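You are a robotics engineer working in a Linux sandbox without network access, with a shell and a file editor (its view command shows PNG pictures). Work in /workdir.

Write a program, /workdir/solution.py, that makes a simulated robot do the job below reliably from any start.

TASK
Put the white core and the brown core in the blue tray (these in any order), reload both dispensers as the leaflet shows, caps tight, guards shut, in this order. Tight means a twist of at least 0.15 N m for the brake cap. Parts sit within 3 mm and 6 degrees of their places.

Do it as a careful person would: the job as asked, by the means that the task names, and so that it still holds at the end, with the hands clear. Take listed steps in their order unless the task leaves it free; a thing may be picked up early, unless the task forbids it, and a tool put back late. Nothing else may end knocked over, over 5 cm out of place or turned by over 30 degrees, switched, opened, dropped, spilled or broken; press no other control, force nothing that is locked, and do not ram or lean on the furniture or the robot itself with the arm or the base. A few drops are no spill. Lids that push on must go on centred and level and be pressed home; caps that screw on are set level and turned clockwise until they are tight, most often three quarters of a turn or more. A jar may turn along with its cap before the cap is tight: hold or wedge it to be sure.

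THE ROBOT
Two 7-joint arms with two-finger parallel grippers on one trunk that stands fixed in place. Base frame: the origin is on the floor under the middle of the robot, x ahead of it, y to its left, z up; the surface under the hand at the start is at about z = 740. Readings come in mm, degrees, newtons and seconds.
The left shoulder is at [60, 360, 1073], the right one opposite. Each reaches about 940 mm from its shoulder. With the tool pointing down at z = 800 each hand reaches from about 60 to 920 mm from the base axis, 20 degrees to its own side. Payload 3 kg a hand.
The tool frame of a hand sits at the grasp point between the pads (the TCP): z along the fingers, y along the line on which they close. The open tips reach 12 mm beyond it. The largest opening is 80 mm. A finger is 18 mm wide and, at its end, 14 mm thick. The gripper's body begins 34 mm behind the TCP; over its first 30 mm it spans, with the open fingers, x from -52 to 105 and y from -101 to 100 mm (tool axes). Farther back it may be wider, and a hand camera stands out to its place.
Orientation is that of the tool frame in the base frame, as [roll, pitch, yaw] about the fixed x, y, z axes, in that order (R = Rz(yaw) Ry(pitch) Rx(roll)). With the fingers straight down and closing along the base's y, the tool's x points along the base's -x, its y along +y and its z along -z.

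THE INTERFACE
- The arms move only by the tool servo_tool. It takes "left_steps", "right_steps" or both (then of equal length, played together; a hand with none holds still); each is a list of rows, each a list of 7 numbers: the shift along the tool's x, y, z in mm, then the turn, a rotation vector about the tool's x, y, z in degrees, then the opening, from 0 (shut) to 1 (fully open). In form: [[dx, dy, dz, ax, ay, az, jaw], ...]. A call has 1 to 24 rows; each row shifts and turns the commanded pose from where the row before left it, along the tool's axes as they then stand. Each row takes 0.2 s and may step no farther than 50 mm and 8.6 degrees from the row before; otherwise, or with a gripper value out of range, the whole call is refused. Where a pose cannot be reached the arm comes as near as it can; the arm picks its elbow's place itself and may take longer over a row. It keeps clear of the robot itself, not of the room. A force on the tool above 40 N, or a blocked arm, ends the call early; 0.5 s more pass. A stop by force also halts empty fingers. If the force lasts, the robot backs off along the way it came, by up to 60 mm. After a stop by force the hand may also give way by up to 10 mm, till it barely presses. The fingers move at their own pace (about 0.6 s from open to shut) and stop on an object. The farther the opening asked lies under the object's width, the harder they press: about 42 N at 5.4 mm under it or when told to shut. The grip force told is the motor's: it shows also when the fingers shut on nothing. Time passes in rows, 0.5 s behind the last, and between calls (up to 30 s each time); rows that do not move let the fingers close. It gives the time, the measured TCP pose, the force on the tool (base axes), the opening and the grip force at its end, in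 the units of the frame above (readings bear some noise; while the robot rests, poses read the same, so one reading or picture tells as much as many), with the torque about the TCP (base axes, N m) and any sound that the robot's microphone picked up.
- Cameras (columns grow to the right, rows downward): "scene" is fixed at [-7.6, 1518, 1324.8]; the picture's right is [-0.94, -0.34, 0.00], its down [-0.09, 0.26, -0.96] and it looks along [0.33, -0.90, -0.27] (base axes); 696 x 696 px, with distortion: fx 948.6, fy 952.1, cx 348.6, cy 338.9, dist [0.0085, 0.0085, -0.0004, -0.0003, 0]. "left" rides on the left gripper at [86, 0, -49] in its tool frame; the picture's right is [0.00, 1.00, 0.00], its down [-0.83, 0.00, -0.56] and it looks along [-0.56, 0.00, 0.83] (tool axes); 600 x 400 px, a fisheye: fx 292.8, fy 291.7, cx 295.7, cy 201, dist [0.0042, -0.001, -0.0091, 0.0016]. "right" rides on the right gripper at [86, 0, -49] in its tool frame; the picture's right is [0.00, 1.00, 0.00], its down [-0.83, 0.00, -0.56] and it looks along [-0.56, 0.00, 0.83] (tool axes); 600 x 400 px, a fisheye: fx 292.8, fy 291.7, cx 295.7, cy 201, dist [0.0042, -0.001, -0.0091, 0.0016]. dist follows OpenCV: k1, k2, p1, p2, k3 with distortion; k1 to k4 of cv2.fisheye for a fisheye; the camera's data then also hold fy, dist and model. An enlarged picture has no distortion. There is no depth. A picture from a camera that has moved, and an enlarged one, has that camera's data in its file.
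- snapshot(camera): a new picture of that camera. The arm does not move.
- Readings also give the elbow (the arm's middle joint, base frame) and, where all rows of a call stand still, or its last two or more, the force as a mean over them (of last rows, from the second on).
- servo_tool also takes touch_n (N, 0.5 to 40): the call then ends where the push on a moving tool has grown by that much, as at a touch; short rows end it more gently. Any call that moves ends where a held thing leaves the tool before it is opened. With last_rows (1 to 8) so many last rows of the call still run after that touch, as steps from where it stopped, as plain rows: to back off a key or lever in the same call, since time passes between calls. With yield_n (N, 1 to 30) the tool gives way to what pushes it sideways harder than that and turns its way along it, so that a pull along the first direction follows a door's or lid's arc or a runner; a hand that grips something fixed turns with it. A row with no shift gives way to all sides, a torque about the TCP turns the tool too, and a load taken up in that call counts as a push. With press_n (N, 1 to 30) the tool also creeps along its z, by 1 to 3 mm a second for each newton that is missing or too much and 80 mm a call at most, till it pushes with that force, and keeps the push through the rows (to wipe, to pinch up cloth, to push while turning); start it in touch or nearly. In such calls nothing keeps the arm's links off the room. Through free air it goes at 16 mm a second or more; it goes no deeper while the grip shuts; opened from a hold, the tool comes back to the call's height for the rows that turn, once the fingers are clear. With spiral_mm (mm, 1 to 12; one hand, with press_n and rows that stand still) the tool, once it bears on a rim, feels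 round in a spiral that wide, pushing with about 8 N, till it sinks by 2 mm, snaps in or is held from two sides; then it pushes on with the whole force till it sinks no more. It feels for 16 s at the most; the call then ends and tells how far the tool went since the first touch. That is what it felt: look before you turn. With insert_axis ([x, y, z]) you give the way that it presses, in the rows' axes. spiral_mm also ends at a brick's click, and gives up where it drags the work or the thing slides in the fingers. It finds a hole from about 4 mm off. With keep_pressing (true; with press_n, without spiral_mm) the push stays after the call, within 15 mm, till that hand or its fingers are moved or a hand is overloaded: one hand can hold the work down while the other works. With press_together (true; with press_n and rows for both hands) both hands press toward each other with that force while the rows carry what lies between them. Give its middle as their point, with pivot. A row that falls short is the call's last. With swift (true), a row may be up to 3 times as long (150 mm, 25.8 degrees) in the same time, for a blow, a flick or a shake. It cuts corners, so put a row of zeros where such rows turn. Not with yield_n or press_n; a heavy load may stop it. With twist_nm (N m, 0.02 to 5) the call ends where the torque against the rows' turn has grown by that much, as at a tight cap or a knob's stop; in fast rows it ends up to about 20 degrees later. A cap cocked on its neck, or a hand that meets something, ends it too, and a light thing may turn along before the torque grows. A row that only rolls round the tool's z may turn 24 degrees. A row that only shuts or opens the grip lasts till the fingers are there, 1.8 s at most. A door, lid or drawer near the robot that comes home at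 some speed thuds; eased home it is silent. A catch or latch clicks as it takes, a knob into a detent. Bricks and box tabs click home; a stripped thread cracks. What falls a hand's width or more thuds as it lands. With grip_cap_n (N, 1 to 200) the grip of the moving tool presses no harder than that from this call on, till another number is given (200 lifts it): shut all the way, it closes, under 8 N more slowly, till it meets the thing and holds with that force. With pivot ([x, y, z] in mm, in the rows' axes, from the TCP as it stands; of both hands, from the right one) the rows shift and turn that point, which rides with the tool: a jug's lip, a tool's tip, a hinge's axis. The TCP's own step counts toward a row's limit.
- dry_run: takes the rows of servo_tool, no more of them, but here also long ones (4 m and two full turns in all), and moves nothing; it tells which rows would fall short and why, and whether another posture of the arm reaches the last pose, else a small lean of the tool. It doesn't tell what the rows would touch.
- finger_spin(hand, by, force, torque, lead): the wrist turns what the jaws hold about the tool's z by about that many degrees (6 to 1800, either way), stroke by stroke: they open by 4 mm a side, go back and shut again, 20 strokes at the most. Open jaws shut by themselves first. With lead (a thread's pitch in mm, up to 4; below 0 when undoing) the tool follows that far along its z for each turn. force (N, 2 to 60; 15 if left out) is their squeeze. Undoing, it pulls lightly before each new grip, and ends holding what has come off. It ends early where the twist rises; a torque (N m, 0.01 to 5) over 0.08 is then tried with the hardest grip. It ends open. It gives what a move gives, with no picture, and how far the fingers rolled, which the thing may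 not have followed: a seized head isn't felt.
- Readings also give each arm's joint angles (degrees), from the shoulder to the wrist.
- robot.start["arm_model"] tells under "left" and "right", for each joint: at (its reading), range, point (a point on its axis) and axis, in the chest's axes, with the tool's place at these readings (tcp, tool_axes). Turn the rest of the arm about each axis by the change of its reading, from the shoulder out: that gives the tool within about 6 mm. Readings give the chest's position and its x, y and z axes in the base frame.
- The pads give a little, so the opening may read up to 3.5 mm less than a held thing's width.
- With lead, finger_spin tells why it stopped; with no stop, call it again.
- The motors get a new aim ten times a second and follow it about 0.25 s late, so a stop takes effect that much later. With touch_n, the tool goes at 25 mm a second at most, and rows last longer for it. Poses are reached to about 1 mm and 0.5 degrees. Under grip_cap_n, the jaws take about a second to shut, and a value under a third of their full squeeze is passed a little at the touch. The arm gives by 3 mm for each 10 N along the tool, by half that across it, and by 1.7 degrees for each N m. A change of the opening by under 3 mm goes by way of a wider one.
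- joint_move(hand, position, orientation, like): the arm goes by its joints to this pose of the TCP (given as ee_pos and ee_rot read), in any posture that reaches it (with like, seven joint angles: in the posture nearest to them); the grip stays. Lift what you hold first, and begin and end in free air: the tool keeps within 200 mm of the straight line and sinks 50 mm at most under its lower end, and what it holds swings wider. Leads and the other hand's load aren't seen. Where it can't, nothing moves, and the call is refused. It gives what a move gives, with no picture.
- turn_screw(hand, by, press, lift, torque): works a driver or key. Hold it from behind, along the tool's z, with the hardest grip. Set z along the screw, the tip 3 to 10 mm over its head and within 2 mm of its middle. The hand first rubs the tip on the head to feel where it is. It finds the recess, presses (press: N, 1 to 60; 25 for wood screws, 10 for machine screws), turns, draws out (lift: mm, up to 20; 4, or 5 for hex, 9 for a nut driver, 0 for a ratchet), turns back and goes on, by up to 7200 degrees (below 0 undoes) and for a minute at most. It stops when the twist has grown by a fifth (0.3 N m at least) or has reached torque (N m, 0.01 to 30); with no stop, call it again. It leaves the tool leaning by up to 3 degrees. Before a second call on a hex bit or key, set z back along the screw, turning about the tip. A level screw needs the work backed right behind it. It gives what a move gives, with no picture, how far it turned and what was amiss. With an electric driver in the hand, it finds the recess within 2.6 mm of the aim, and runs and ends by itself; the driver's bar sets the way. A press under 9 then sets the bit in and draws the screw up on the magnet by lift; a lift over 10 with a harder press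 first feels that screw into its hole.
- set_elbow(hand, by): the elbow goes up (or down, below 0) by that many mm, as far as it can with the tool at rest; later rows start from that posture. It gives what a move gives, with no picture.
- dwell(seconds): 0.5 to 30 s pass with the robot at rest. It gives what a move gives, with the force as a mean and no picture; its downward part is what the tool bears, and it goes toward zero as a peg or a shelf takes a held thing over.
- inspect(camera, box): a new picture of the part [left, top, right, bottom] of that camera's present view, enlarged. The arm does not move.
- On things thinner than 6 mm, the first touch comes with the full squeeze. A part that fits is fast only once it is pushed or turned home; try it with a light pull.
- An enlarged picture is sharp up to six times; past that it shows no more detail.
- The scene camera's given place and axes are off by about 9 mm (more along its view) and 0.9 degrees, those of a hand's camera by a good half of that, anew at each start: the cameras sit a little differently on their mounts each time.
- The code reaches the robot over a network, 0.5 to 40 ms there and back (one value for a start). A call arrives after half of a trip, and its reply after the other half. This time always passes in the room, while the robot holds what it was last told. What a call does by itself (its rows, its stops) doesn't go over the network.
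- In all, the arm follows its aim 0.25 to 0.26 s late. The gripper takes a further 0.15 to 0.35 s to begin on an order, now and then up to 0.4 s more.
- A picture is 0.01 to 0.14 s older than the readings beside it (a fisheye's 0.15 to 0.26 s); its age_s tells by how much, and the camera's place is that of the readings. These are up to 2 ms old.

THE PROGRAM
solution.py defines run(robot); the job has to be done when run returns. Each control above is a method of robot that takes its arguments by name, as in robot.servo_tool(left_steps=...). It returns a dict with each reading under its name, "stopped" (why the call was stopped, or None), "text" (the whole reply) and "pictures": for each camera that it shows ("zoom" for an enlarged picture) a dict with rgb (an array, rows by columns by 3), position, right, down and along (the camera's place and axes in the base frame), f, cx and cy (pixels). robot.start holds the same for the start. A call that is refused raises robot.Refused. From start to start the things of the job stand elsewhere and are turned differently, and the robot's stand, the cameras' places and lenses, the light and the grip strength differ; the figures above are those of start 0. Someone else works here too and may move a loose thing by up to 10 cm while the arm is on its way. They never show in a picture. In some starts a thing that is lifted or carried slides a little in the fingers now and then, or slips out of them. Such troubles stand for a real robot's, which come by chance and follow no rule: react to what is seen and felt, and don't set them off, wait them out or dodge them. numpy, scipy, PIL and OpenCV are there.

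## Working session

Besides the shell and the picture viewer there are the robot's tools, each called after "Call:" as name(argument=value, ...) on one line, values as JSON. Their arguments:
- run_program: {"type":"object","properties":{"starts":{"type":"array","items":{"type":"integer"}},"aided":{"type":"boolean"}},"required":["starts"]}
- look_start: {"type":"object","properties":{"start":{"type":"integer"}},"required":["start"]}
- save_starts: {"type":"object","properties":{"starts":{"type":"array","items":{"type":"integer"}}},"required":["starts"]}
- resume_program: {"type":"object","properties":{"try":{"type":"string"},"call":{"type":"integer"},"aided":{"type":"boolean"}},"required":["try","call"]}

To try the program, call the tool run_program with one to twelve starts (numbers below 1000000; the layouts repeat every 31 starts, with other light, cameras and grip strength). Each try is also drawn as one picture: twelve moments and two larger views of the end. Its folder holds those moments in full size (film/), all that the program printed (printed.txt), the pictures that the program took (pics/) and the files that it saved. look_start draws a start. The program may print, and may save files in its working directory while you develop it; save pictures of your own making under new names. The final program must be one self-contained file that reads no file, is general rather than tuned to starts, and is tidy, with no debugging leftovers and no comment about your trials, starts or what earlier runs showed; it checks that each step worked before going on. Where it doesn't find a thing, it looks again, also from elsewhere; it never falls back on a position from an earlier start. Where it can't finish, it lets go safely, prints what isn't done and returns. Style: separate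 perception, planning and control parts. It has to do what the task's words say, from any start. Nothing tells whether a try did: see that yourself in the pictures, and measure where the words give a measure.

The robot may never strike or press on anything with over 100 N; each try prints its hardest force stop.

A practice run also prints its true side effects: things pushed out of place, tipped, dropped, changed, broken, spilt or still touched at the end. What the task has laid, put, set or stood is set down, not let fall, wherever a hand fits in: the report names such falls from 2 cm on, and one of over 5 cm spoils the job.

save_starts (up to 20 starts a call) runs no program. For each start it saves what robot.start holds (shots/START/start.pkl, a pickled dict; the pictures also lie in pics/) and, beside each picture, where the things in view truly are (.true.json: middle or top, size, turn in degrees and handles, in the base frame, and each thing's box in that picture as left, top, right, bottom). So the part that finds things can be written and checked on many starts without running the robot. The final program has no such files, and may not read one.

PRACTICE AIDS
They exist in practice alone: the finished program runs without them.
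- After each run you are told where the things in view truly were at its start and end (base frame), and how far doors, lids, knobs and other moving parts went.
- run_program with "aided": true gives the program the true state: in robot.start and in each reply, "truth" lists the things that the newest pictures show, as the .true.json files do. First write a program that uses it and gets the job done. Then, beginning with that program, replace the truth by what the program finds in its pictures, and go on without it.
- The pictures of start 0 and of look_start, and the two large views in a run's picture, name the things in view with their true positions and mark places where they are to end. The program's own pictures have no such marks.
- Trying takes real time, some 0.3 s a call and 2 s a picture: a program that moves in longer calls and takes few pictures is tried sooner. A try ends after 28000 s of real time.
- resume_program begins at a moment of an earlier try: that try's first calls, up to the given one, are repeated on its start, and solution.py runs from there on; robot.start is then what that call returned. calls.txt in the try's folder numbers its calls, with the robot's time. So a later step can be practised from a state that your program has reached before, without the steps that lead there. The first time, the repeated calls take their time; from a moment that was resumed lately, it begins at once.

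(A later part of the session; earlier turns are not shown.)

```bash
cd /workdir && cat src/j_work.py
```

```text
# ======================================================================== skills

CAP_TORQUE = 0.3  # N m; twice what counts as tight
CAP_STROKE, CAP_THREAD = 190.0, 1150.0  # degrees in one stroke and from loose to tight
GUARD_PUSHED, GUARD_SHUT = 4.0, 10.0
# Where to feel for the way in, away from the camera and across it: a picture tells the first less well.
PROBES = ((0, 0), (1.4, 0), (-1.4, 0), (0, 1.4), (0, -1.4), (2.8, 0), (-2.8, 0))


class Worker:
    """Looks, picks, places, screws and pushes with the rig, and keeps the scene up to date."""

    def __init__(self, rig):
        self.rig, self.scene = rig, None
        self.reaches = [arm.reach for arm in rig.arms]

    # ---- getting about

    def trust_reach(self):
        for reach in self.reaches:
            reach.caution = 0.0

    def go(self, arm, T):
        route = plan_route(arm.reach, Relief.around(self.scene), arm.aim, T, arm.points())
        arm.move(*route, step=45.0 if arm.load is None else 28.0)

    def park(self, arm):
        aside = pose((380, 480 * arm.reach.side, self.scene.table_z + 290), pointing_down(0))
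        if distance(arm.pose, aside) > 20:
            self.go(arm, aside)
        if arm.wound(25):
            arm.swing(aside)

    def travel(self, arm, T):
        self.park(self.rig.other(arm))
        if arm.wound(55):
            self.park(arm)
        self.go(arm, T)

    def hover(self, arm, T):
        """Go to a safe height straight over a tool pose."""
        height = safe_height(Relief.around(self.scene), T, arm.points())
        self.travel(arm, raised(T, max(height - T[2, 3], 30)))

    # ---- looking

    def snapshot(self, arm):
        if arm.load is not None:
            self.scene.move(arm.load, arm.pose @ arm.in_hand)
        return arm.snapshot()

    def look(self, arm, point, span, yaw, lean=10):
        """A list with a view of this point from `span` away, or an empty one if the arm cannot get one."""
        T = plan_look(arm.reach, Relief.around(self.scene), point, span, yaw, lean, arm.points())
        if T is None:
            return []
        self.travel(arm, T)
        return [self.snapshot(arm)]

    def overview(self, arm, spots):
        """Views from high over the arm's side of the table; spots are (x, y, yaw, lean) in the board's frame."""
        views = []
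        for x, y, yaw, lean in spots:
            R = pointing_down(yaw, lean)
            T = pose(apply(self.scene.board, (x, y, 320)) - R @ CAMERA_MOUNT[:3, 3], R)
            if arm.reach.spare(T) > 0:
                self.travel(arm, T)
                views.append(self.snapshot(arm))
        return views

    def survey(self, spots):
        return [view for arm in self.rig.arms for view in self.overview(arm, spots[arm.side])]

    def get_bearings(self):
        """Find the board, fit the cameras' mounts on it, and find the loose things."""
        for x, y in ((520, 190), (620, 170), (420, 260)):
            first = []
            for arm in self.rig.arms:
                arm.move(pose((x, y * arm.reach.side, TABLE_Z + 280), pointing_down(0)))
                first.append([arm.snapshot()])
            board = find_board(sum(first, []))
            if board is not None:
                break
        else:
            raise Lost("the board with the nests is not to be seen")
        self.scene, wide = Scene(board), []
        for arm, views in zip(self.rig.arms, first):
            side = arm.reach.side
            for yaw, lean in ((-80, 0), (-165, -5), (-45, -20), (0, 20), (60, -5)):
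                views += self.look(arm, apply(board, (30, 95 + 25 * side, 0)), 270, yaw * side, lean)
            wide.append(self.overview(arm, OVERVIEWS[0][arm.side]))
        fit, mounts = calibrate(first, board)
        if fit.share < ENOUGH:
            raise Lost("the cameras do not agree on the board")
        self.scene.board = fit.pose
        for arm, mount, views in zip(self.rig.arms, mounts, wide):
            arm.mount = mount
            for view in views:
                view.pose = view.tool @ mount
        views = sum(first + wide, [])
        update_scene(self.scene, views, self.scene.things)
        if missing := [thing for thing in self.scene.things if thing.pose is None]:
            update_scene(self.scene, views + self.survey(OVERVIEWS[1]), missing)

    def nearer_arm(self, point):
        holding = [arm for arm in self.rig.arms if arm.load is not None]
        return min(holding or self.rig.arms, key=lambda arm: gap_xy(arm.reach.shoulder, point))

    def search(self, thing):
        """Find a thing that is not known: about where it was last, then all over the table."""
        if thing.pose is None and thing.last_pose is not None:
            point = np.array([*thing.middle(thing.last_pose)[:2], self.scene.table_z + 20])
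            arm = self.nearer_arm(point)
            if arm.load is None:
                arm.opening = FULL_OPENING
            middle = arm.reach.middle_yaw(pose(point, pointing_down(0)))
            views = sum((self.look(arm, point, 290, middle + turn) for turn in (-100, 0, 100)), [])
            if views:
                update_scene(self.scene, views, [thing])
        for spots in OVERVIEWS:
            if thing.pose is None:
                update_scene(self.scene, self.survey(spots), [thing])
        if thing.pose is None:
            raise Lost(f"{thing} is nowhere to be seen")

    def find_strays(self):
        """Find what has been lost from sight, so that nothing is moved or set down blindly."""
        for thing in self.scene.things:
            if thing.last_pose is not None:
                self.search(thing)

    def check(self, arm, thing):
        """Look at a thing that has just been handled, and at what carries it."""
        both = [t for t in (thing, thing.base) if t is not None]
        point = np.mean([t.middle() for t in both], axis=0)
        views = self.look(arm, point, 210, tool_yaw(arm.aim)) or [self.snapshot(arm)]
        update_scene(self.scene, views, both, settling=[thing])

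    # ---- picking

    def reach_for(self, thing, plan):
        """Bring the open fingers round a thing after a last look from above; returns the arm and its grip's pose."""
        arm = self.rig.arm_of(plan.reach)
        before = {t: t.pose for t in self.scene.things if t.pose is not None}
        arm.opening = plan.opening
        self.hover(arm, plan.way_in[0])
        update_scene(self.scene, [self.snapshot(arm)], [thing])
        if thing.pose is None or any(gap_xy(t.middle(), t.middle(was)) > 8 for t, was in before.items()):
            raise Trouble("things are not where they were")
        motion = thing.motion_since(before[thing])
        if np.linalg.norm(rotvec(motion[:3, :3])) > 10:
            raise Trouble("it has turned")
        way_in = [motion @ T for T in plan.way_in]
        arm.settle(raised(way_in[0], arm.aim[2, 3] - way_in[0][2, 3] - 3))
        if arm.feel(*way_in) and arm.pose[2, 3] > way_in[-1][2, 3] + 3:
            raise Trouble("the fingers met something on the way down")
        return arm, motion @ plan.pose

    def pick(self, thing, plan):
        """Take a thing and lift it; returns the arm that holds it."""
        try:
            arm, T = self.reach_for(thing, plan)
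            arm.take(thing, T, plan.grip)
        except Trouble:
            thing.pose = None  # calls for a new look
            raise
        arm.lift(45)
        return arm

    def plan_taking(self, thing, goal, *gone):
        """A grip that gets a thing to its goal, or else to a place from which another grip can."""
        relief = Relief.around(self.scene, thing, *gone)
        if thing.lies():
            return plan_pick_lying(self.reaches, relief, thing) or plan_pick_by_ends(self.reaches, relief, thing)
        return (plan_pick(self.reaches, relief, thing, goal)
                or plan_pick(self.reaches, relief, thing, self.waiting_place(thing)))

    def make_room(self, thing, goal):
        """Move a neighbour away that keeps the hands from a thing, alone or with a second one."""
        around = [apply(pose(thing.middle()), disc(110, 0, 0))]
        neighbours = movable_neighbours(self.scene, thing)
        for others in [*combinations(neighbours, 1), *combinations(neighbours, 2)]:
            if self.plan_taking(thing, goal, *others):
                place = self.waiting_place(others[0], around)
                if self.plan_taking(others[0], place):
                    return self.carry(others[0], place)
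        thing.pose = None  # calls for a new look
        raise Trouble("no hand can get at it")

    def hand_over(self, giver):
        """Pass a roller that was taken lying, end on, to the other hand; returns that arm."""
        roller = giver.load
        taker = self.rig.other(giver)
        show, take = plan_handover(self.scene, giver.reach, giver.in_hand)
        self.travel(giver, raised(show, 3))
        giver.settle(show)
        taker.fingers(GRIPS["roller"].opening + 6)
        taker.swing(take @ pose((0, 0, -110)))
        taker.move(take @ pose((0, 0, -35)), step=20.0)
        try:
            if taker.feel(take) and distance(taker.pose, take) > 4:
                raise Trouble("the hands did not meet")
            held = giver.pose @ giver.in_hand
            self.scene.move(roller, held @ END_OVER_END if held[:3, 2] @ take[:3, 2] > 0 else held)
            taker.take(roller, take, giver.grip)
        except Trouble:
            taker.move(take @ pose((0, 0, -110)), step=20.0)
            raise
        giver.release()
        roller.held = True
        giver.move(giver.aim @ pose((0, 0, -90)), step=15.0)
        return taker

    # ---- placing

    def waiting_place(self, thing, keep_free=()):
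        """Somewhere for a thing to stand meanwhile, clear of the nests and of these solids."""
        nests = [solid for colour in NEST_Y for solid in nest_solids(self.scene, colour)]
        places = free_places(self.scene, Relief.around(self.scene, thing), self.reaches, thing, [*nests, *keep_free])
        return Goal("a free place", None, places, 0.0, 10.0)

    def sight(self, arm, goal, T):
        """Before the tool goes to pose T: see how the load sits in the fingers and where its goal is."""
        thing, target = arm.load, apply(T @ arm.in_hand, UP * goal.entry)
        for turn in (0, 90, -90):
            views = self.look(arm, target, 160, tool_yaw(T) + turn, tool_lean(T)) or [self.snapshot(arm)]
            fit = fit_in_hand(self.scene, thing, views[0])
            if fit.share > (SURE_OF_ROLLER if thing.kind == "roller" else ENOUGH):
                break
        else:
            raise Trouble("it hangs askew in the fingers")
        arm.in_hand = inv(views[0].tool) @ fit.pose
        self.scene.move(thing, fit.pose)
        update_scene(self.scene, views, [goal.base])
        if goal.base is not None:
            self.search(goal.base)
            if goal.base.goal is not None and not goal.base.done:
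                raise Trouble(f"{goal.base} has left its nest")

    def set_down(self, arm, goal):
        """Seat the arm's load at a goal and let go; False if the arm cannot get it there."""
        def placing():
            return plan_placing(arm.reach, Relief.around(self.scene), thing, goal, inv(arm.in_hand))

        thing = arm.load
        for _ in range(3):
            if (plan := placing()) is None:
                return False
            self.sight(arm, goal, plan.pose)
            if (plan := placing()) is None:
                return False
            self.hover(arm, plan.pose)
            if not arm.feel(raised(plan.pose, goal.entry + 8)) and self.lower(arm, plan, goal):
                self.scene.move(thing, plan.pose @ arm.in_hand)
                thing.base = goal.base
                arm.release()
                arm.lift(40)
                self.check(arm, thing)
                return True
        raise Trouble(f"it does not go into {goal.name}")

    def lower(self, arm, plan, goal):
        """Lower the load until it is borne, or as near to that as the fingers have room; True if it went in.

        A load that is more than half way in is not drawn out again, since that could lift what it sits on.
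        """
        def short():
            return arm.pose[2, 3] - plan.pose[2, 3] - plan.above

        across, depth = unit(plan.pose[:3, 1] * [1, 1, 0]), goal.entry - plan.above
        for away, aside in PROBES if goal.snug else PROBES[:1]:
            T = shifted(plan.pose, away * np.cross(across, UP) + aside * across)
            end = raised(T, plan.above or -9)
            arm.settle(raised(T, goal.entry + 5))
            touched = arm.feel(end, step=4.0)
            for force in (7.0, 11.0):
                if 2.5 < short() < depth - 5:
                    arm.feel(end, force=force)
            if short() < max(3, min(depth / 2, depth - 5)) and (touched or plan.above):
                return True
            arm.move(raised(T, goal.entry + 7), step=10.0)
            if not touched:
                break
        return False

    def carry(self, thing, goal):
        """Take a thing to a goal, or do what brings that nearer."""
        plan = self.plan_taking(thing, goal)
        if plan is None:
            return self.make_room(thing, goal)
        arm = self.pick(thing, plan)
        if plan.grip is BY_ITS_ENDS:
            return self.empty_hands()
        if thing.lies():
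            arm = self.hand_over(arm)
        if not (self.set_down(arm, goal) or self.set_down(arm, self.waiting_place(thing))):
            raise Trouble("there is no place for it")

    def put_aside(self, arm):
        """Lower the load onto a free place until it is borne: upright if the grip allows, else as it hangs."""
        thing, held = arm.load, arm.pose @ arm.in_hand
        under = np.array([*thing.middle(held)[:2], np.vstack(thing.solids(held))[:, 2].min() - 5])
        placing = partial(plan_placing, arm.reach, Relief.around(self.scene), thing, self.waiting_place(thing))
        if plan := placing(inv(arm.in_hand)) or placing(shifted(arm.pose, -under)):
            self.hover(arm, raised(plan.pose, 20))
        arm.feel(raised(arm.aim, self.scene.table_z - arm.aim[2, 3]))
        arm.lift(1.5)  # in case it is the fingertips that touch

    def empty_hands(self, dropped=False):
        """Let go of what is still held, which then has to be found anew."""
        for arm in self.rig.arms:
            if (thing := arm.load) is not None:
                if not dropped:
                    with suppress(Trouble):
                        self.put_aside(arm)
                self.scene.move(thing, arm.pose @ arm.in_hand)
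                arm.release()
                thing.pose = None

    def stand_clear(self):
        self.empty_hands()
        for arm in self.rig.arms:
            self.park(arm)

    # ---- caps and guards

    def tighten(self, cap):
        """Screw a cap on; True once it is tight."""
        plan = plan_twist(self.reaches, Relief.around(self.scene, cap), cap)
        if plan is None:
            raise Trouble("no hand can turn it")
        arm, T = self.reach_for(cap, plan)
        tight = any(self.stroke(arm, cap, T) for _ in range(10))
        if tight:
            self.scene.move(cap, cap.base.pose @ flat(0, 0, CAP_DOWN))
            arm.settle(plan_centring(arm.reach, cap.base, T))
            arm.pinch(plan.grip, LIGHT_SQUEEZE)
            arm.fingers(plan.opening)
        arm.lift(40)
        return tight

    def stroke(self, arm, cap, T):
        """One stroke of the wrist about the tool pose T; True if the cap is tight after it.

        The grip is light, so that it slips before it can wrench the dispenser out of its nest.
        """
        first, last = (T @ pose(R=rot("z", angle)) for angle in (-CAP_STROKE / 2, CAP_STROKE / 2))
        arm.move(pose(T[:3, 3], arm.aim[:3, :3]), first)
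        arm.pinch(GRIPS["cap"], LIGHT_SQUEEZE)
        try:
            resists = arm.twist(last)
            if resists and cap.turned < CAP_THREAD / 2:
                arm.twist(first)  # too early: it may be cocked, and turning it back lets it drop level
            cap.turned += arm.reach.unwound_yaw(first) - arm.reach.unwound_yaw(arm.pose)
            return cap.turned > (CAP_THREAD / 2 if resists else CAP_THREAD + CAP_STROKE) and arm.wrench(CAP_TORQUE)
        finally:
            arm.fingers(GRIPS["cap"].opening)
            arm.aim = arm.pose

    def look_at_guard(self, dispenser):
        """True if a new picture shows the guard shut."""
        arm = self.nearer_arm(dispenser.middle())
        views = self.look(arm, apply(dispenser.pose, (55, -45, 30)), 250, tool_yaw(arm.aim)) or [self.snapshot(arm)]
        update_scene(self.scene, views, [dispenser])
        self.search(dispenser)
        angle = guard_angle(dispenser, views)
        dispenser.guard = dispenser.guard if angle is None else angle
        return angle is not None and angle <= GUARD_SHUT

    def push_guard(self, dispenser):
        """Ease a guard shut, or part of the way if one push cannot do it."""
        for stroke in (180, 25, 10):
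            until = max(dispenser.guard - stroke, GUARD_PUSHED)
            if plan := plan_guard_push(self.reaches, self.scene, dispenser, until):
                break
        else:
            raise Trouble("no hand can get behind the guard")
        arm = self.rig.arm_of(plan.reach)
        arm.opening = 0.0
        self.hover(arm, plan.poses[0])
        if arm.feel(plan.poses[0]):
            raise Trouble("the fingers met something on the way down")
        arm.feel(*plan.poses[1:], force=6.0, rests=False)
        reached = int(np.argmin([distance(T, arm.pose) for T in plan.poses]))
        arm.move(plan.poses[max(reached - 6, 0)], step=5.0)


# ======================================================================== the job

ROLL_FOR = {"teal": "red", "orange": "yellow"}
GOES = 12  # at one step


class Placing:
    """A step that brings one of some like things to a goal."""

    def __init__(self, name, choice, goal):
        self.name, self.choice, self.goal, self.thing = name, choice, goal, None

    def done(self):
        return self.thing is not None and self.thing.done

    def work(self, worker):
        if self.goal.base is not None:
            worker.search(self.goal.base)
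        if self.thing is None:
            seat = self.goal.seats_now()[0]
            self.thing = min((t for t in self.choice if t.goal is None),
                             key=lambda t: np.inf if t.pose is None else distance(t.pose, seat))
            self.thing.goal = self.goal
        worker.search(self.thing)
        if self.done():
            return
        in_the_way = in_nest(worker.scene, self.thing) if self.thing.kind == "dispenser" else []
        if in_the_way:
            worker.carry(in_the_way[0], worker.waiting_place(in_the_way[0]))
        else:
            worker.carry(self.thing, self.goal)


class Tightening:
    def __init__(self, name, placing):
        self.name, self.placing, self.tight = name, placing, False

    def done(self):
        return self.tight

    def work(self, worker):
        self.tight = worker.tighten(self.placing.thing)


class Shutting:
    def __init__(self, name, dispenser):
        self.name, self.dispenser, self.shut = name, dispenser, False

    def done(self):
        return self.shut

    def work(self, worker):
        self.shut = worker.look_at_guard(self.dispenser)
        if not self.shut and self.dispenser.done:
            worker.push_guard(self.dispenser)


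def job_steps(scene):
    """The cores, then the leaflet's steps in their order."""
    def mounting(what, choice, dispenser, place, seat, top, slide=0):
        goal = Goal(f"its place on the {place}", dispenser, [flat(*seat)], top - seat[2], 5, snug=True, slide=slide)
        return Placing(f"{what} onto {dispenser}", choice, goal)

    tray = Goal("the tray", scene.tray, [flat(x, 0, TRAY_FLOOR) for x in (-48, 48)], TRAY_HEIGHT - TRAY_FLOOR, 12,
                slide=8)
    steps = [Placing(f"{core} into the tray", [core], tray) for core in scene.cores]
    for d in scene.dispensers:
        nest = Goal("its nest", None, [scene.nest(d.colour)], 9, 5, snug=True)
        steps.append(Placing(f"{d} into its nest", [d], nest))
    for d in scene.dispensers:
        steps.append(mounting("a roller", scene.rollers, d, "pin", (*PIN, SEAT_Z), PIN_TOP, slide=16))
    for d in scene.dispensers:
        rolls = [roll for roll in scene.rolls if roll.colour == ROLL_FOR[d.colour]]
        steps.append(mounting(rolls[0], rolls, d, "hub", (0, 0, SEAT_Z), HUB_TOP))
    for d in scene.dispensers:
        steps.append(mounting("a cap", scene.caps, d, "stud", (0, 0, CAP_SEAT), STUD_TOP))
        steps.append(Tightening(f"the cap of {d} tight", steps[-1]))
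    return steps + [Shutting(f"the guard of {d} shut", d) for d in scene.dispensers]


def work_through(worker, steps):
    """Always work on the first step that is not done, so that one that has come undone is mended."""
    goes, last, trouble = Counter(), None, None
    while True:
        try:
            worker.empty_hands(isinstance(trouble, Dropped))
            trouble = None
            worker.find_strays()
            step = next((s for s in steps if not s.done()), None)
            if step is None:
                return
            if step is not last:
                print(f"Working on: {step.name}")
                worker.trust_reach()
            last = step
            goes[step] += 1
            step.work(worker)
        except Trouble as met:
            print(f"Trouble: {met}")
            trouble = met
            goes[Trouble] += 1
        if goes[last] > GOES or goes[Trouble] > 4 * GOES:
            raise Lost("too many tries came to nothing")


def run(robot):
    worker, steps = Worker(Rig(robot)), []
    try:
        worker.get_bearings()
        steps = job_steps(worker.scene)
        work_through(worker, steps)
        print("All done.")
    except (Trouble, Lost) as trouble:
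        print(f"Stopped: {trouble}. Not done:", "; ".join(s.name for s in steps if not s.done()) or "the whole job")
    if worker.scene is not None:
        with suppress(Trouble):
            worker.stand_clear()
```

```bash
cd /workdir && cat src/g_plan.py src/h_moves.py
```

```text
# ======================================================================== planning: reach and room

MARGINS = {2: np.inf, 4: 1.0, 7: 0.3, 12: 0.1}  # with what it costs for a point of the hand to come within them
DETOUR_HEIGHT, HIGHEST = 170.0, 480.0  # of the tool over the table: from where a way round is sought, and at most
TRAVEL_HEIGHT = 72.0  # over the table: clears every loose thing, wherever it stands
SLIDE_ROOM = 14.0  # kept under a load besides the margins, since it may slide down in the fingers


class Reach:
    """Where one arm can put its tool."""

    def __init__(self, shoulder):
        self.shoulder, self.side = shoulder, np.sign(shoulder[1])
        self.caution = 0.0  # grows where the arm has fallen short

    def middle_yaw(self, T):
        """The tool's yaw there with the wrist in the middle of its roll."""
        return bearing(apply(T, (0, 0, -207)) - self.shoulder) - 45 * self.side

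    def unwound_yaw(self, T):
        return self.middle_yaw(T) + wrap(tool_yaw(T) - self.middle_yaw(T))

    def spare(self, T):
        """What is left of the arm's stretch (mm), swing or wrist roll (degrees); below 0 it is out of reach."""
        to_shoulder = self.shoulder - apply(T, (0, 0, -207))
        sideways = to_shoulder - (to_shoulder @ T[:3, 2]) * T[:3, 2]
        stretch = np.linalg.norm(to_shoulder - 88 * unit(sideways))
        swing = 62 - self.side * bearing(-to_shoulder * [1, -1, 1])
        roll = 142 - abs(wrap(tool_yaw(T) - self.middle_yaw(T)))
        return min(713 - stretch, stretch - 270, 2 * swing, roll) - self.caution

    def line(self, a, b, step, turn):
        """Poses along the straight way from a (left out) to b, turning the way that the wrist allows."""
        yaw_a, yaw_b = self.unwound_yaw(a), self.unwound_yaw(b)
        rest = rot("z", -yaw_a) @ a[:3, :3]
        tip = rotvec(rest.T @ rot("z", -yaw_b) @ b[:3, :3])
        count = np.ceil(max(np.linalg.norm(b[:3, 3] - a[:3, 3]) / step,
                            (abs(yaw_b - yaw_a) + np.linalg.norm(tip)) / turn, 1))
        return [pose(a[:3, 3] + f * (b[:3, 3] - a[:3, 3]),
                     rot("z", yaw_a + f * (yaw_b - yaw_a)) @ rest @ from_rotvec(f * tip))
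                for f in np.arange(1, count + 1) / count]


@lru_cache(maxsize=None)
def hand_points(opening):
    """Points on the surface of the hand and wrist, in the tool frame."""
    points = [WRIST]
    for i, block in enumerate(hand_boxes(opening)):
        spacing = 4.5 if i < 6 else 9 if i < 10 else 25
        x, y, z = (np.linspace(a, b, int((b - a) / spacing) + 2) for a, b in block)
        cube = np.stack(np.meshgrid(x, y, z[-5:], indexing="ij"), -1)
        skin = np.ones(cube.shape[:3], bool)
        skin[1:-1, 1:-1, :-1] = False
        points.append(cube[skin])
    return np.vstack(points)


def grown(heights, margin):
    return cv2.dilate(heights.astype(np.float32), cv2.getStructuringElement(cv2.MORPH_ELLIPSE, (2 * margin + 1,) * 2))


class Relief:
    """A height map of the table with some solids on it, grown by each of the safety margins."""

    def __init__(self, scene, solids):
        self.scene, self.grid = scene, Grid((150, -750), (1200, 800), 1.0)
        self.ground = np.maximum(self.grid.heights(scene.fixed([BOARD_SLAB, RACK])), scene.table_z)
        low = self.grid.heights(scene.fixed(BOARD_STOPS + RACK_PINS) + list(solids))
        tall = self.grid.heights(scene.fixed(LEAFLET + [WALL]))
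        self.tops = np.maximum(low, tall)
        self.maps = {m: grown(np.maximum(self.ground, self.tops + m / 2), m) for m in MARGINS}
        self.passing = np.maximum(grown(np.maximum(self.ground, low + 6), 12), grown(tall, min(MARGINS)))

    @classmethod
    def around(cls, scene, *left_out):
        """Of everything that stands on the table but these things."""
        standing = [t for t in scene.things if t.pose is not None and not (t.held or (t.base and t.base.held))]
        return cls(scene, [solid for thing in standing if thing not in left_out for solid in thing.solids()])

    def at_sill(self, points):
        local = apply(inv(self.scene.board), points)
        return np.any((local[:, 0] > SILL_X) & (local[:, 2] > SILL_Z))

    def lift_needed(self, points, heights):
        """How far these points must rise to be clear of a height map; below 0 they are."""
        return float((heights[self.grid.cells(points)] - points[:, 2]).max())

    def grazes(self, points):
        """Whether these points come near to anything."""
        return self.at_sill(points) or self.lift_needed(points, self.maps[max(MARGINS)]) > 0

    def crowding(self, points):
        """What it costs to have the hand's points here; infinite where they or their way down would touch something."""
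        if self.at_sill(points + (8, 0, 110)):
            return np.inf
        cells = self.grid.cells(points)
        near = {m: np.count_nonzero(self.maps[m][cells] > points[:, 2]) for m in MARGINS}
        return sum(MARGINS[m] * np.sqrt(count) for m, count in near.items() if count)


def safe_height(relief, T, points):
    """The lowest height of the tool at which it, with these points, can pass over this place."""
    points = apply(T, points)
    return T[2, 3] + max(relief.lift_needed(points, relief.passing) + SLIDE_ROOM,
                         relief.scene.table_z + TRAVEL_HEIGHT - points[:, 2].min())


def plan_route(reach, relief, start, goal, points):
    """Corners of a way from start to goal: up, across at a safe height, and down."""
    def lifted(T, height):
        return raised(T, max(0, height - T[2, 3]))

    def plan(way):
        samples = [start] + [T for a, b in zip(way, way[1:]) for T in reach.line(a, b, 12, 5)]
        height = max(safe_height(relief, T, points) for T in samples)
        samples = [lifted(T, height) for T in samples]
        short = max(-reach.spare(T) for T in samples)
        risk = 10 * max(0, short - 8) + 30 * sum(relief.grazes(apply(T, points)) for T in samples)
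        return Plan(cost=max(height, min(start[2, 3], goal[2, 3])) + len(samples) + risk, risk=risk, height=height,
                    corners=[lifted(T, height) for T in way] + [goal])

    best = plan([start, goal])
    if best.risk or best.height > relief.scene.table_z + DETOUR_HEIGHT:
        a, b = start[:3, 3], goal[:3, 3]
        for p, back in ((a + b) / 2, 0), ((a + b) / 2, 80), ((a + b) / 2, 160), (a, 170), (b, 170):
            via = p - back * unit([*(p - reach.shoulder)[:2], 0])
            best = cheapest([best, plan([start, pose(via, start[:3, :3]), pose(via, goal[:3, :3]), goal])])
    if best.height > relief.scene.table_z + HIGHEST:
        raise Trouble("there is no free way for the arm")
    return best.corners


def viewpoint(point, span, yaw, lean):
    """The tool pose whose camera sees a point from `span` away, clear of the fingers."""
    R = pointing_down(yaw, lean)
    return pose(point - span * R @ rot("y", -20) @ UP - R @ CAMERA_MOUNT[:3, 3], R)


def plan_look(reach, relief, point, span, yaw, lean, hand):
    """A pose for a picture of a point, as near to the wished span, yaw and lean as reach and room allow."""
    for turn, tip, back in sorted(product(range(-180, 180, 15), range(-60, 61, 5), (0, 20, 40)),
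                                  key=lambda c: abs(c[0]) / 4 + abs(c[1]) + c[2] / 10):
        T = viewpoint(point, span + back, yaw + turn, lean + tip)
        if (-36 < lean + tip < 42 and reach.spare(T) > 0 and safe_height(relief, T, hand) <= T[2, 3]
                and not relief.grazes(apply(T, hand))):
            return T
    return None


# Camera spots (x, y, yaw, lean) in the board's frame that cover the table, and others for a second look.
OVERVIEWS = ({"left": ((-170, 200, 0, 20), (-170, 440, 0, 20), (10, 450, 0, 5)),
              "right": ((-170, -130, 0, 20), (-170, -360, 0, 20), (10, -330, 0, 5))},
             {"left": ((-40, 130, -90, 0), (-200, 260, -90, 0), (-130, 520, -90, 10), (90, 500, -45, 0)),
              "right": ((-40, -50, 90, 0), (-200, -170, 90, 0), (-130, -420, 90, 10), (90, -400, 45, 0))})


# ======================================================================== planning: grips, places, pushes

LEANS = (0, 10, -10, 20, -20, 25, -25, 30, -30, 35, 40)


class Grip:
    """How a kind of part is pinched: where in its frame, with what opening, and how wide it is there.

    Where room is short, the fingers may take it higher up, or come down aside and draw it to their middle.
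    """

    def __init__(self, point, opening, width, higher=(0,), aside=(0,)):
        self.point, self.opening, self.width = np.array(point, float), opening, width
        self.higher, self.aside = higher, aside


GRIPS = {"core": Grip((0, 40.2, 28), 16, 4.7, higher=(0, 4, 8)),
         "roll": Grip((0, 49, 28), 34, 22),
         "roller": Grip((0, 0, 29), 27, 16, higher=(0, 4, 9)),
         "cap": Grip((0, 0, 17.5), 40, 29.5, aside=(0, 10, -10, 20, -20)),
         "dispenser": Grip((0, 0, 40), 24, 13.5)}
BY_ITS_ENDS = Grip((0, 0, ROLLER_HEIGHT / 2), 46, 35)  # a lying roller that has no room for a finger at its side
RUN_IN = 28.0  # how far the fingers come in along a leaning thing's axis


def tip_depth(lean):
    """How far under the TCP the fingertips reach."""
    return TIP * np.cos(np.radians(lean)) + 9 * abs(np.sin(np.radians(lean)))


def holds(thing):
    """The ways to hold an upright thing, as (cost, tool pose in its frame)."""
    grip = GRIPS[thing.kind]
    for yaw, lean, higher in product((0,) if thing.kind in ("roller", "cap") else (180, 0), LEANS, grip.higher):
        cost = (lean / 12) ** 2 + higher / 2
        if thing.kind == "dispenser":
            # The camera has the best view from over the nose, but must not dip onto it.
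            cost += 12 if yaw == 0 else np.inf if lean < -10 else 0
        yield cost, pose(grip.point + UP * (higher + tip_depth(lean) - TIP), pointing_down(yaw, lean))


def cheapest(plans):
    """The plan that costs least, or None if none can be carried out."""
    return min((plan for plan in plans if plan and plan.cost < np.inf), key=lambda plan: plan.cost, default=None)


def pose_cost(reach, relief, T, opening, least_spare=0.0):
    spare = min(reach.spare(T), reach.spare(raised(T, TRAVEL_HEIGHT)))
    if spare < least_spare:
        return np.inf
    return relief.crowding(apply(T, hand_points(opening))) + (max(0.0, 40 - spare) / 20) ** 2


def tool_poses(thing, places, hold):
    """The tool poses for a thing that is held in this way at one of these places."""
    turns = [flat(0, 0, 0, yaw) @ hold for yaw in (range(0, 360, 6) if thing.round else (0,))]
    return [place @ turn for place, turn in product(places, turns)]


def plan_placing(reach, relief, thing, goal, hold):
    """The tool's pose with a held thing in its seat, and how far above that the fingers must stay."""
    opening = GRIPS[thing.kind].opening
    return cheapest(Plan(cost=pose_cost(reach, relief, raised(T, above), opening) + above, pose=T, above=above)
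                    for T in tool_poses(thing, goal.places(relief.scene, thing), hold) if reach.spare(T) > -5
                    for above in range(0, goal.slide + 1, 4))


def pick_at(reach, relief, thing, T, cost, aside=0, grip=None):
    """The plan to take a thing with the tool at pose T."""
    grip = grip or GRIPS[thing.kind]
    opening, last = grip.opening + 2 * abs(aside), T @ pose((0, aside, 0))
    way_in = [last] if thing.lies() or tilt_of(thing.pose) < 3 else [shifted(last, RUN_IN * thing.pose[:3, 2]), last]
    cost += max(pose_cost(reach, relief, corner, opening) for corner in way_in) + abs(aside) / 2
    return Plan(cost=cost, reach=reach, pose=T, way_in=way_in, opening=opening, grip=grip)


def plan_pick(reaches, relief, thing, goal):
    """How to take an upright thing so that the same grip sets it down at a goal."""
    best = None
    for (cost, hold), reach in product(sorted(holds(thing), key=lambda h: h[0]), reaches):
        if best and best.cost <= cost:
            break
        taking = cheapest(pick_at(reach, relief, thing, T, cost, aside) for T in tool_poses(thing, [thing.pose], hold)
                          if reach.spare(T) > 0 for aside in GRIPS[thing.kind].aside)
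        placing = taking and cheapest([best, taking]) is taking and plan_placing(reach, relief, thing, goal, hold)
        if placing:
            taking.cost += placing.cost
            best = cheapest([best, taking])
    return best


def low_pick(reach, relief, roller, T, cost, grip):
    """The plan to take a lying roller with the tool as near to pose T as what is under the fingertips allows."""
    hand = apply(T, hand_points(grip.opening))
    rise = max(0.0, relief.lift_needed(hand, relief.maps[min(MARGINS)]) + 1.2)
    return pick_at(reach, relief, roller, raised(T, rise), cost + rise, grip=grip) if rise < 6 else None


def plan_pick_lying(reaches, relief, roller):
    """How to take a lying roller by one end, with the other end left free."""
    plans = []
    for reach, sign, offset, extra in product(reaches, (1, -1), (13, 10, 7, 4, 0), (0, 10, -10, 20)):
        free_end = sign * roller.pose[:3, 2]
        R = pointing_down(bearing(free_end), angle_between(free_end, UP) - 90 + extra)
        T = pose(roller.middle() - offset * free_end - 3 * R[:, 2], R)
        plans.append(low_pick(reach, relief, roller, T, 13 - offset + abs(extra) / 2, GRIPS["roller"]))
    return cheapest(plans)


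def plan_pick_by_ends(reaches, relief, roller):
    """How to take a lying roller between its two ends."""
    plans = []
    for reach, sign, offset, lean in product(reaches, (1, -1), (0, 4, -4, 7, -7), LEANS):
        axis = sign * roller.pose[:3, 2]
        R = pointing_down(bearing(axis) - 90, lean)
        R = turn_between(R[:, 1], axis) @ R
        T = pose(roller.middle() + offset * R[:, 0] - 3 * R[:, 2], R)
        plans.append(low_pick(reach, relief, roller, T, abs(offset) / 2 + (lean / 12) ** 2, BY_ITS_ENDS))
    return cheapest(plans)


def plan_handover(scene, giver, roller_in_hand):
    """Tool poses of the hand that shows a roller's free end and of the hand that takes it there, end on."""
    show = pose((min(500.0, scene.board[0, 3] - 60), 0, scene.table_z + 130), pointing_down(-90 * giver.side, -45))
    roller = show @ roller_in_hand
    free_end = roller[:3, 2] * np.sign(roller[:3, 2] @ -show[:3, 0])
    R = pointing_down(90 * giver.side, -45)
    centre = apply(roller, UP * ROLLER_HEIGHT / 2)
    past_pads = max(24 - (centre - show[:3, 3]) @ free_end, GRIPS["roller"].point[2] - ROLLER_HEIGHT / 2)
    return show, pose(centre + past_pads * free_end, turn_between(R[:, 2], -free_end) @ R)


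class Goal:
    """Where a thing is to go: its seats in the frame of a base thing (or of the robot, with no base).

    entry is the height over the seat at which it first meets something, play how far off it may sit,
    and slide how far it can slide home by itself.
    """

    def __init__(self, name, base, seats, entry, play, snug=False, slide=0):
        self.name, self.base, self.seats = name, base, seats
        self.entry, self.play, self.snug, self.slide = entry, play, snug, slide

    def seats_now(self):
        if self.base is None:
            return self.seats
        return [] if self.base.pose is None else [self.base.pose @ seat for seat in self.seats]

    def places(self, scene, thing):
        """The seats that no other such thing has taken."""
        taken = [t.pose[:3, 3] for t in scene.others(thing) if t.kind == thing.kind and t.done]
        return [T for T in self.seats_now() if all(gap_xy(T[:3, 3], p) > thing.radius for p in taken)]

    def met(self, thing):
        P = thing.pose
        if P is None or thing.held or tilt_of(P) > (6 if thing.round else 3):
            return False
        return any(gap_xy(T[:3, 3], P[:3, 3]) <= self.play and abs(T[2, 3] - P[2, 3]) < 5.5
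                   and (thing.round or abs(wrap(yaw_of(T) - yaw_of(P))) < 3) for T in self.seats_now())


def plan_twist(reaches, relief, cap):
    """How to take a cap from straight above, with the wrist in the middle of its roll."""
    knob = pose(apply(cap.pose, GRIPS["cap"].point + 1.5 * UP), pointing_down(0))
    return cheapest(pick_at(reach, relief, cap, pose(knob[:3, 3], pointing_down(reach.middle_yaw(knob))), 0)
                    for reach in reaches)


def plan_centring(reach, dispenser, T):
    """The tool's pose, at the height of T, at which a pinch on the cap draws a dispenser to the middle of its nest."""
    nest = dispenser.goal.seats[0]
    return max((pose((*nest[:2, 3], T[2, 3]), pointing_down(yaw_of(nest) + turn)) for turn in (90, -90)),
               key=lambda across: -abs(wrap(tool_yaw(across) - reach.middle_yaw(across))))


def nest_solids(scene, colour):
    """What a dispenser covers in its nest, however far its guard swings open."""
    guards = [apply(guard_frame(angle), solid) for angle in range(40, 96, 5) for solid in GUARD]
    return [apply(scene.nest(colour), solid) for solid in SOLIDS["dispenser"] + guards]


def in_nest(scene, dispenser):
    """Loose things that stand where a dispenser is to go, or so near that it would keep the hand from them."""
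    rim = skin_points(nest_solids(scene, dispenser.colour))[:, :2]
    return [t for t in scene.others(dispenser) if t.round and not t.done and t.base is not dispenser
            and np.linalg.norm(rim - t.middle()[:2], axis=1).min() < t.radius + (90 if t.lies() else 10)]


def movable_neighbours(scene, thing):
    """The things near to one that may be moved: loose ones, nearest first, then dispensers with no roll on them."""
    def movable(t):
        return all(r.kind == "roller" for r in scene.riders(t)) if t.kind == "dispenser" else not t.done

    gaps = {t: gap_xy(t.middle(), thing.middle()) - t.radius - thing.radius for t in scene.others(thing)}
    near = [t for t in gaps if gaps[t] < 100 and t.kind in GRIPS and t is not thing.base and movable(t)]
    return sorted(near, key=lambda t: (t.done, gaps[t]))


def free_places(scene, relief, reaches, thing, keep_free, count=5):
    """Level places with room for a thing; first those that both arms reach, near to where it was."""
    taken = (relief.tops > 0) | (cv2.morphologyEx(relief.ground, cv2.MORPH_GRADIENT, np.ones((3, 3))) > 0)
    table = np.zeros(relief.grid.shape, np.uint8)
    relief.grid.fill(table, apply(scene.board, TABLE_TOP), 1)
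    for solid in [*keep_free, apply(scene.board, RACK)]:
        relief.grid.fill(table, solid, 0)
    room = cv2.distanceTransform(table * ~taken, cv2.DIST_L2, 5)
    outline, centre = skin_points(thing.solids(np.eye(4))), thing.middle(np.eye(4)) * [1, 1, 0]
    options = []
    for row, column in np.argwhere(room[::8, ::8] > min(thing.radius, 65)) * 8:
        foot = relief.grid.place(row, column, float(relief.ground[row, column]))
        stretch = max(gap_xy(foot, reach.shoulder) for reach in reaches)
        for yaw in (0,) if thing.round else (0, 45, -45, 90, -90):
            place = flat(*foot, yaw) @ pose(-centre)
            spare = room[relief.grid.cells(apply(place, outline))].min()
            if spare > 4:
                options.append((max(stretch, 760) + 0.1 * distance(place, thing.last_pose) - 2 * min(spare, 35), place))
    places = []
    for _, place in sorted(options, key=lambda option: option[0]):
        if len(places) < count and all(gap_xy(place[:3, 3], p[:3, 3]) > 25 for p in places):
            places.append(place)
    return places


def guard_stroke(dispenser, R, along, depth, angles):
    """Tool poses with axes R at which the shut fingertips just touch a guard's outer face.

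    They do so `along` from its hinge and reach `depth` under its top.
    """
    stroke = []
    for angle in angles:
        guard = dispenser.pose @ guard_frame(angle)
        hand = hand_points(0.0) @ R.T @ guard[:3, :3]
        z = GUARD_TOP - depth - hand[:, 2].min()
        tips = hand[hand[:, 2] + z < GUARD_TOP + 1]
        face = np.interp(along - tips[:, 1], -GUARD_FACE[:, 1], GUARD_FACE[:, 0])
        stroke.append(pose(apply(guard, ((face - tips[:, 0]).max(), -along, z)), R))
    return stroke


def plan_guard_push(reaches, scene, dispenser, until):
    """The tool's poses for a push that starts behind a guard and swings it to this angle."""
    others = [solid for t in scene.others(dispenser) for solid in t.solids()]
    relief = Relief(scene, others + [apply(dispenser.pose, solid) for solid in SOLIDS["dispenser"]])
    ways = [Plan(cost=(lean / 12) ** 2 + abs(along - 70) / 20 + (13 - depth) / 2 + (14 - behind) / 2,
                 first=dispenser.guard + np.degrees(behind / along),
                 stroke=partial(guard_stroke, dispenser, pointing_down(yaw, lean), along, depth))
            for yaw, lean, along, depth, behind
            in product(range(0, 360, 15), (0, 10, -10, 20, -20, 28, 35, 42), (60, 85, 112, 120), (13, 7), (14, 6))]
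    best = None
    for way in sorted(ways, key=lambda plan: plan.cost):
        if best and best.cost <= way.cost:
            break
        samples = way.stroke(np.linspace(way.first, max(until, 15), 5))
        best = cheapest([best] + [Plan(cost=way.cost + max(pose_cost(reach, relief, T, 0.0, -4) for T in samples),
                                       reach=reach, way=way) for reach in reaches])
    if best:
        best.poses = best.way.stroke([*np.arange(best.way.first, max(until, 26), -3.0), *np.arange(25, until - 1, -1)])
    return best
```

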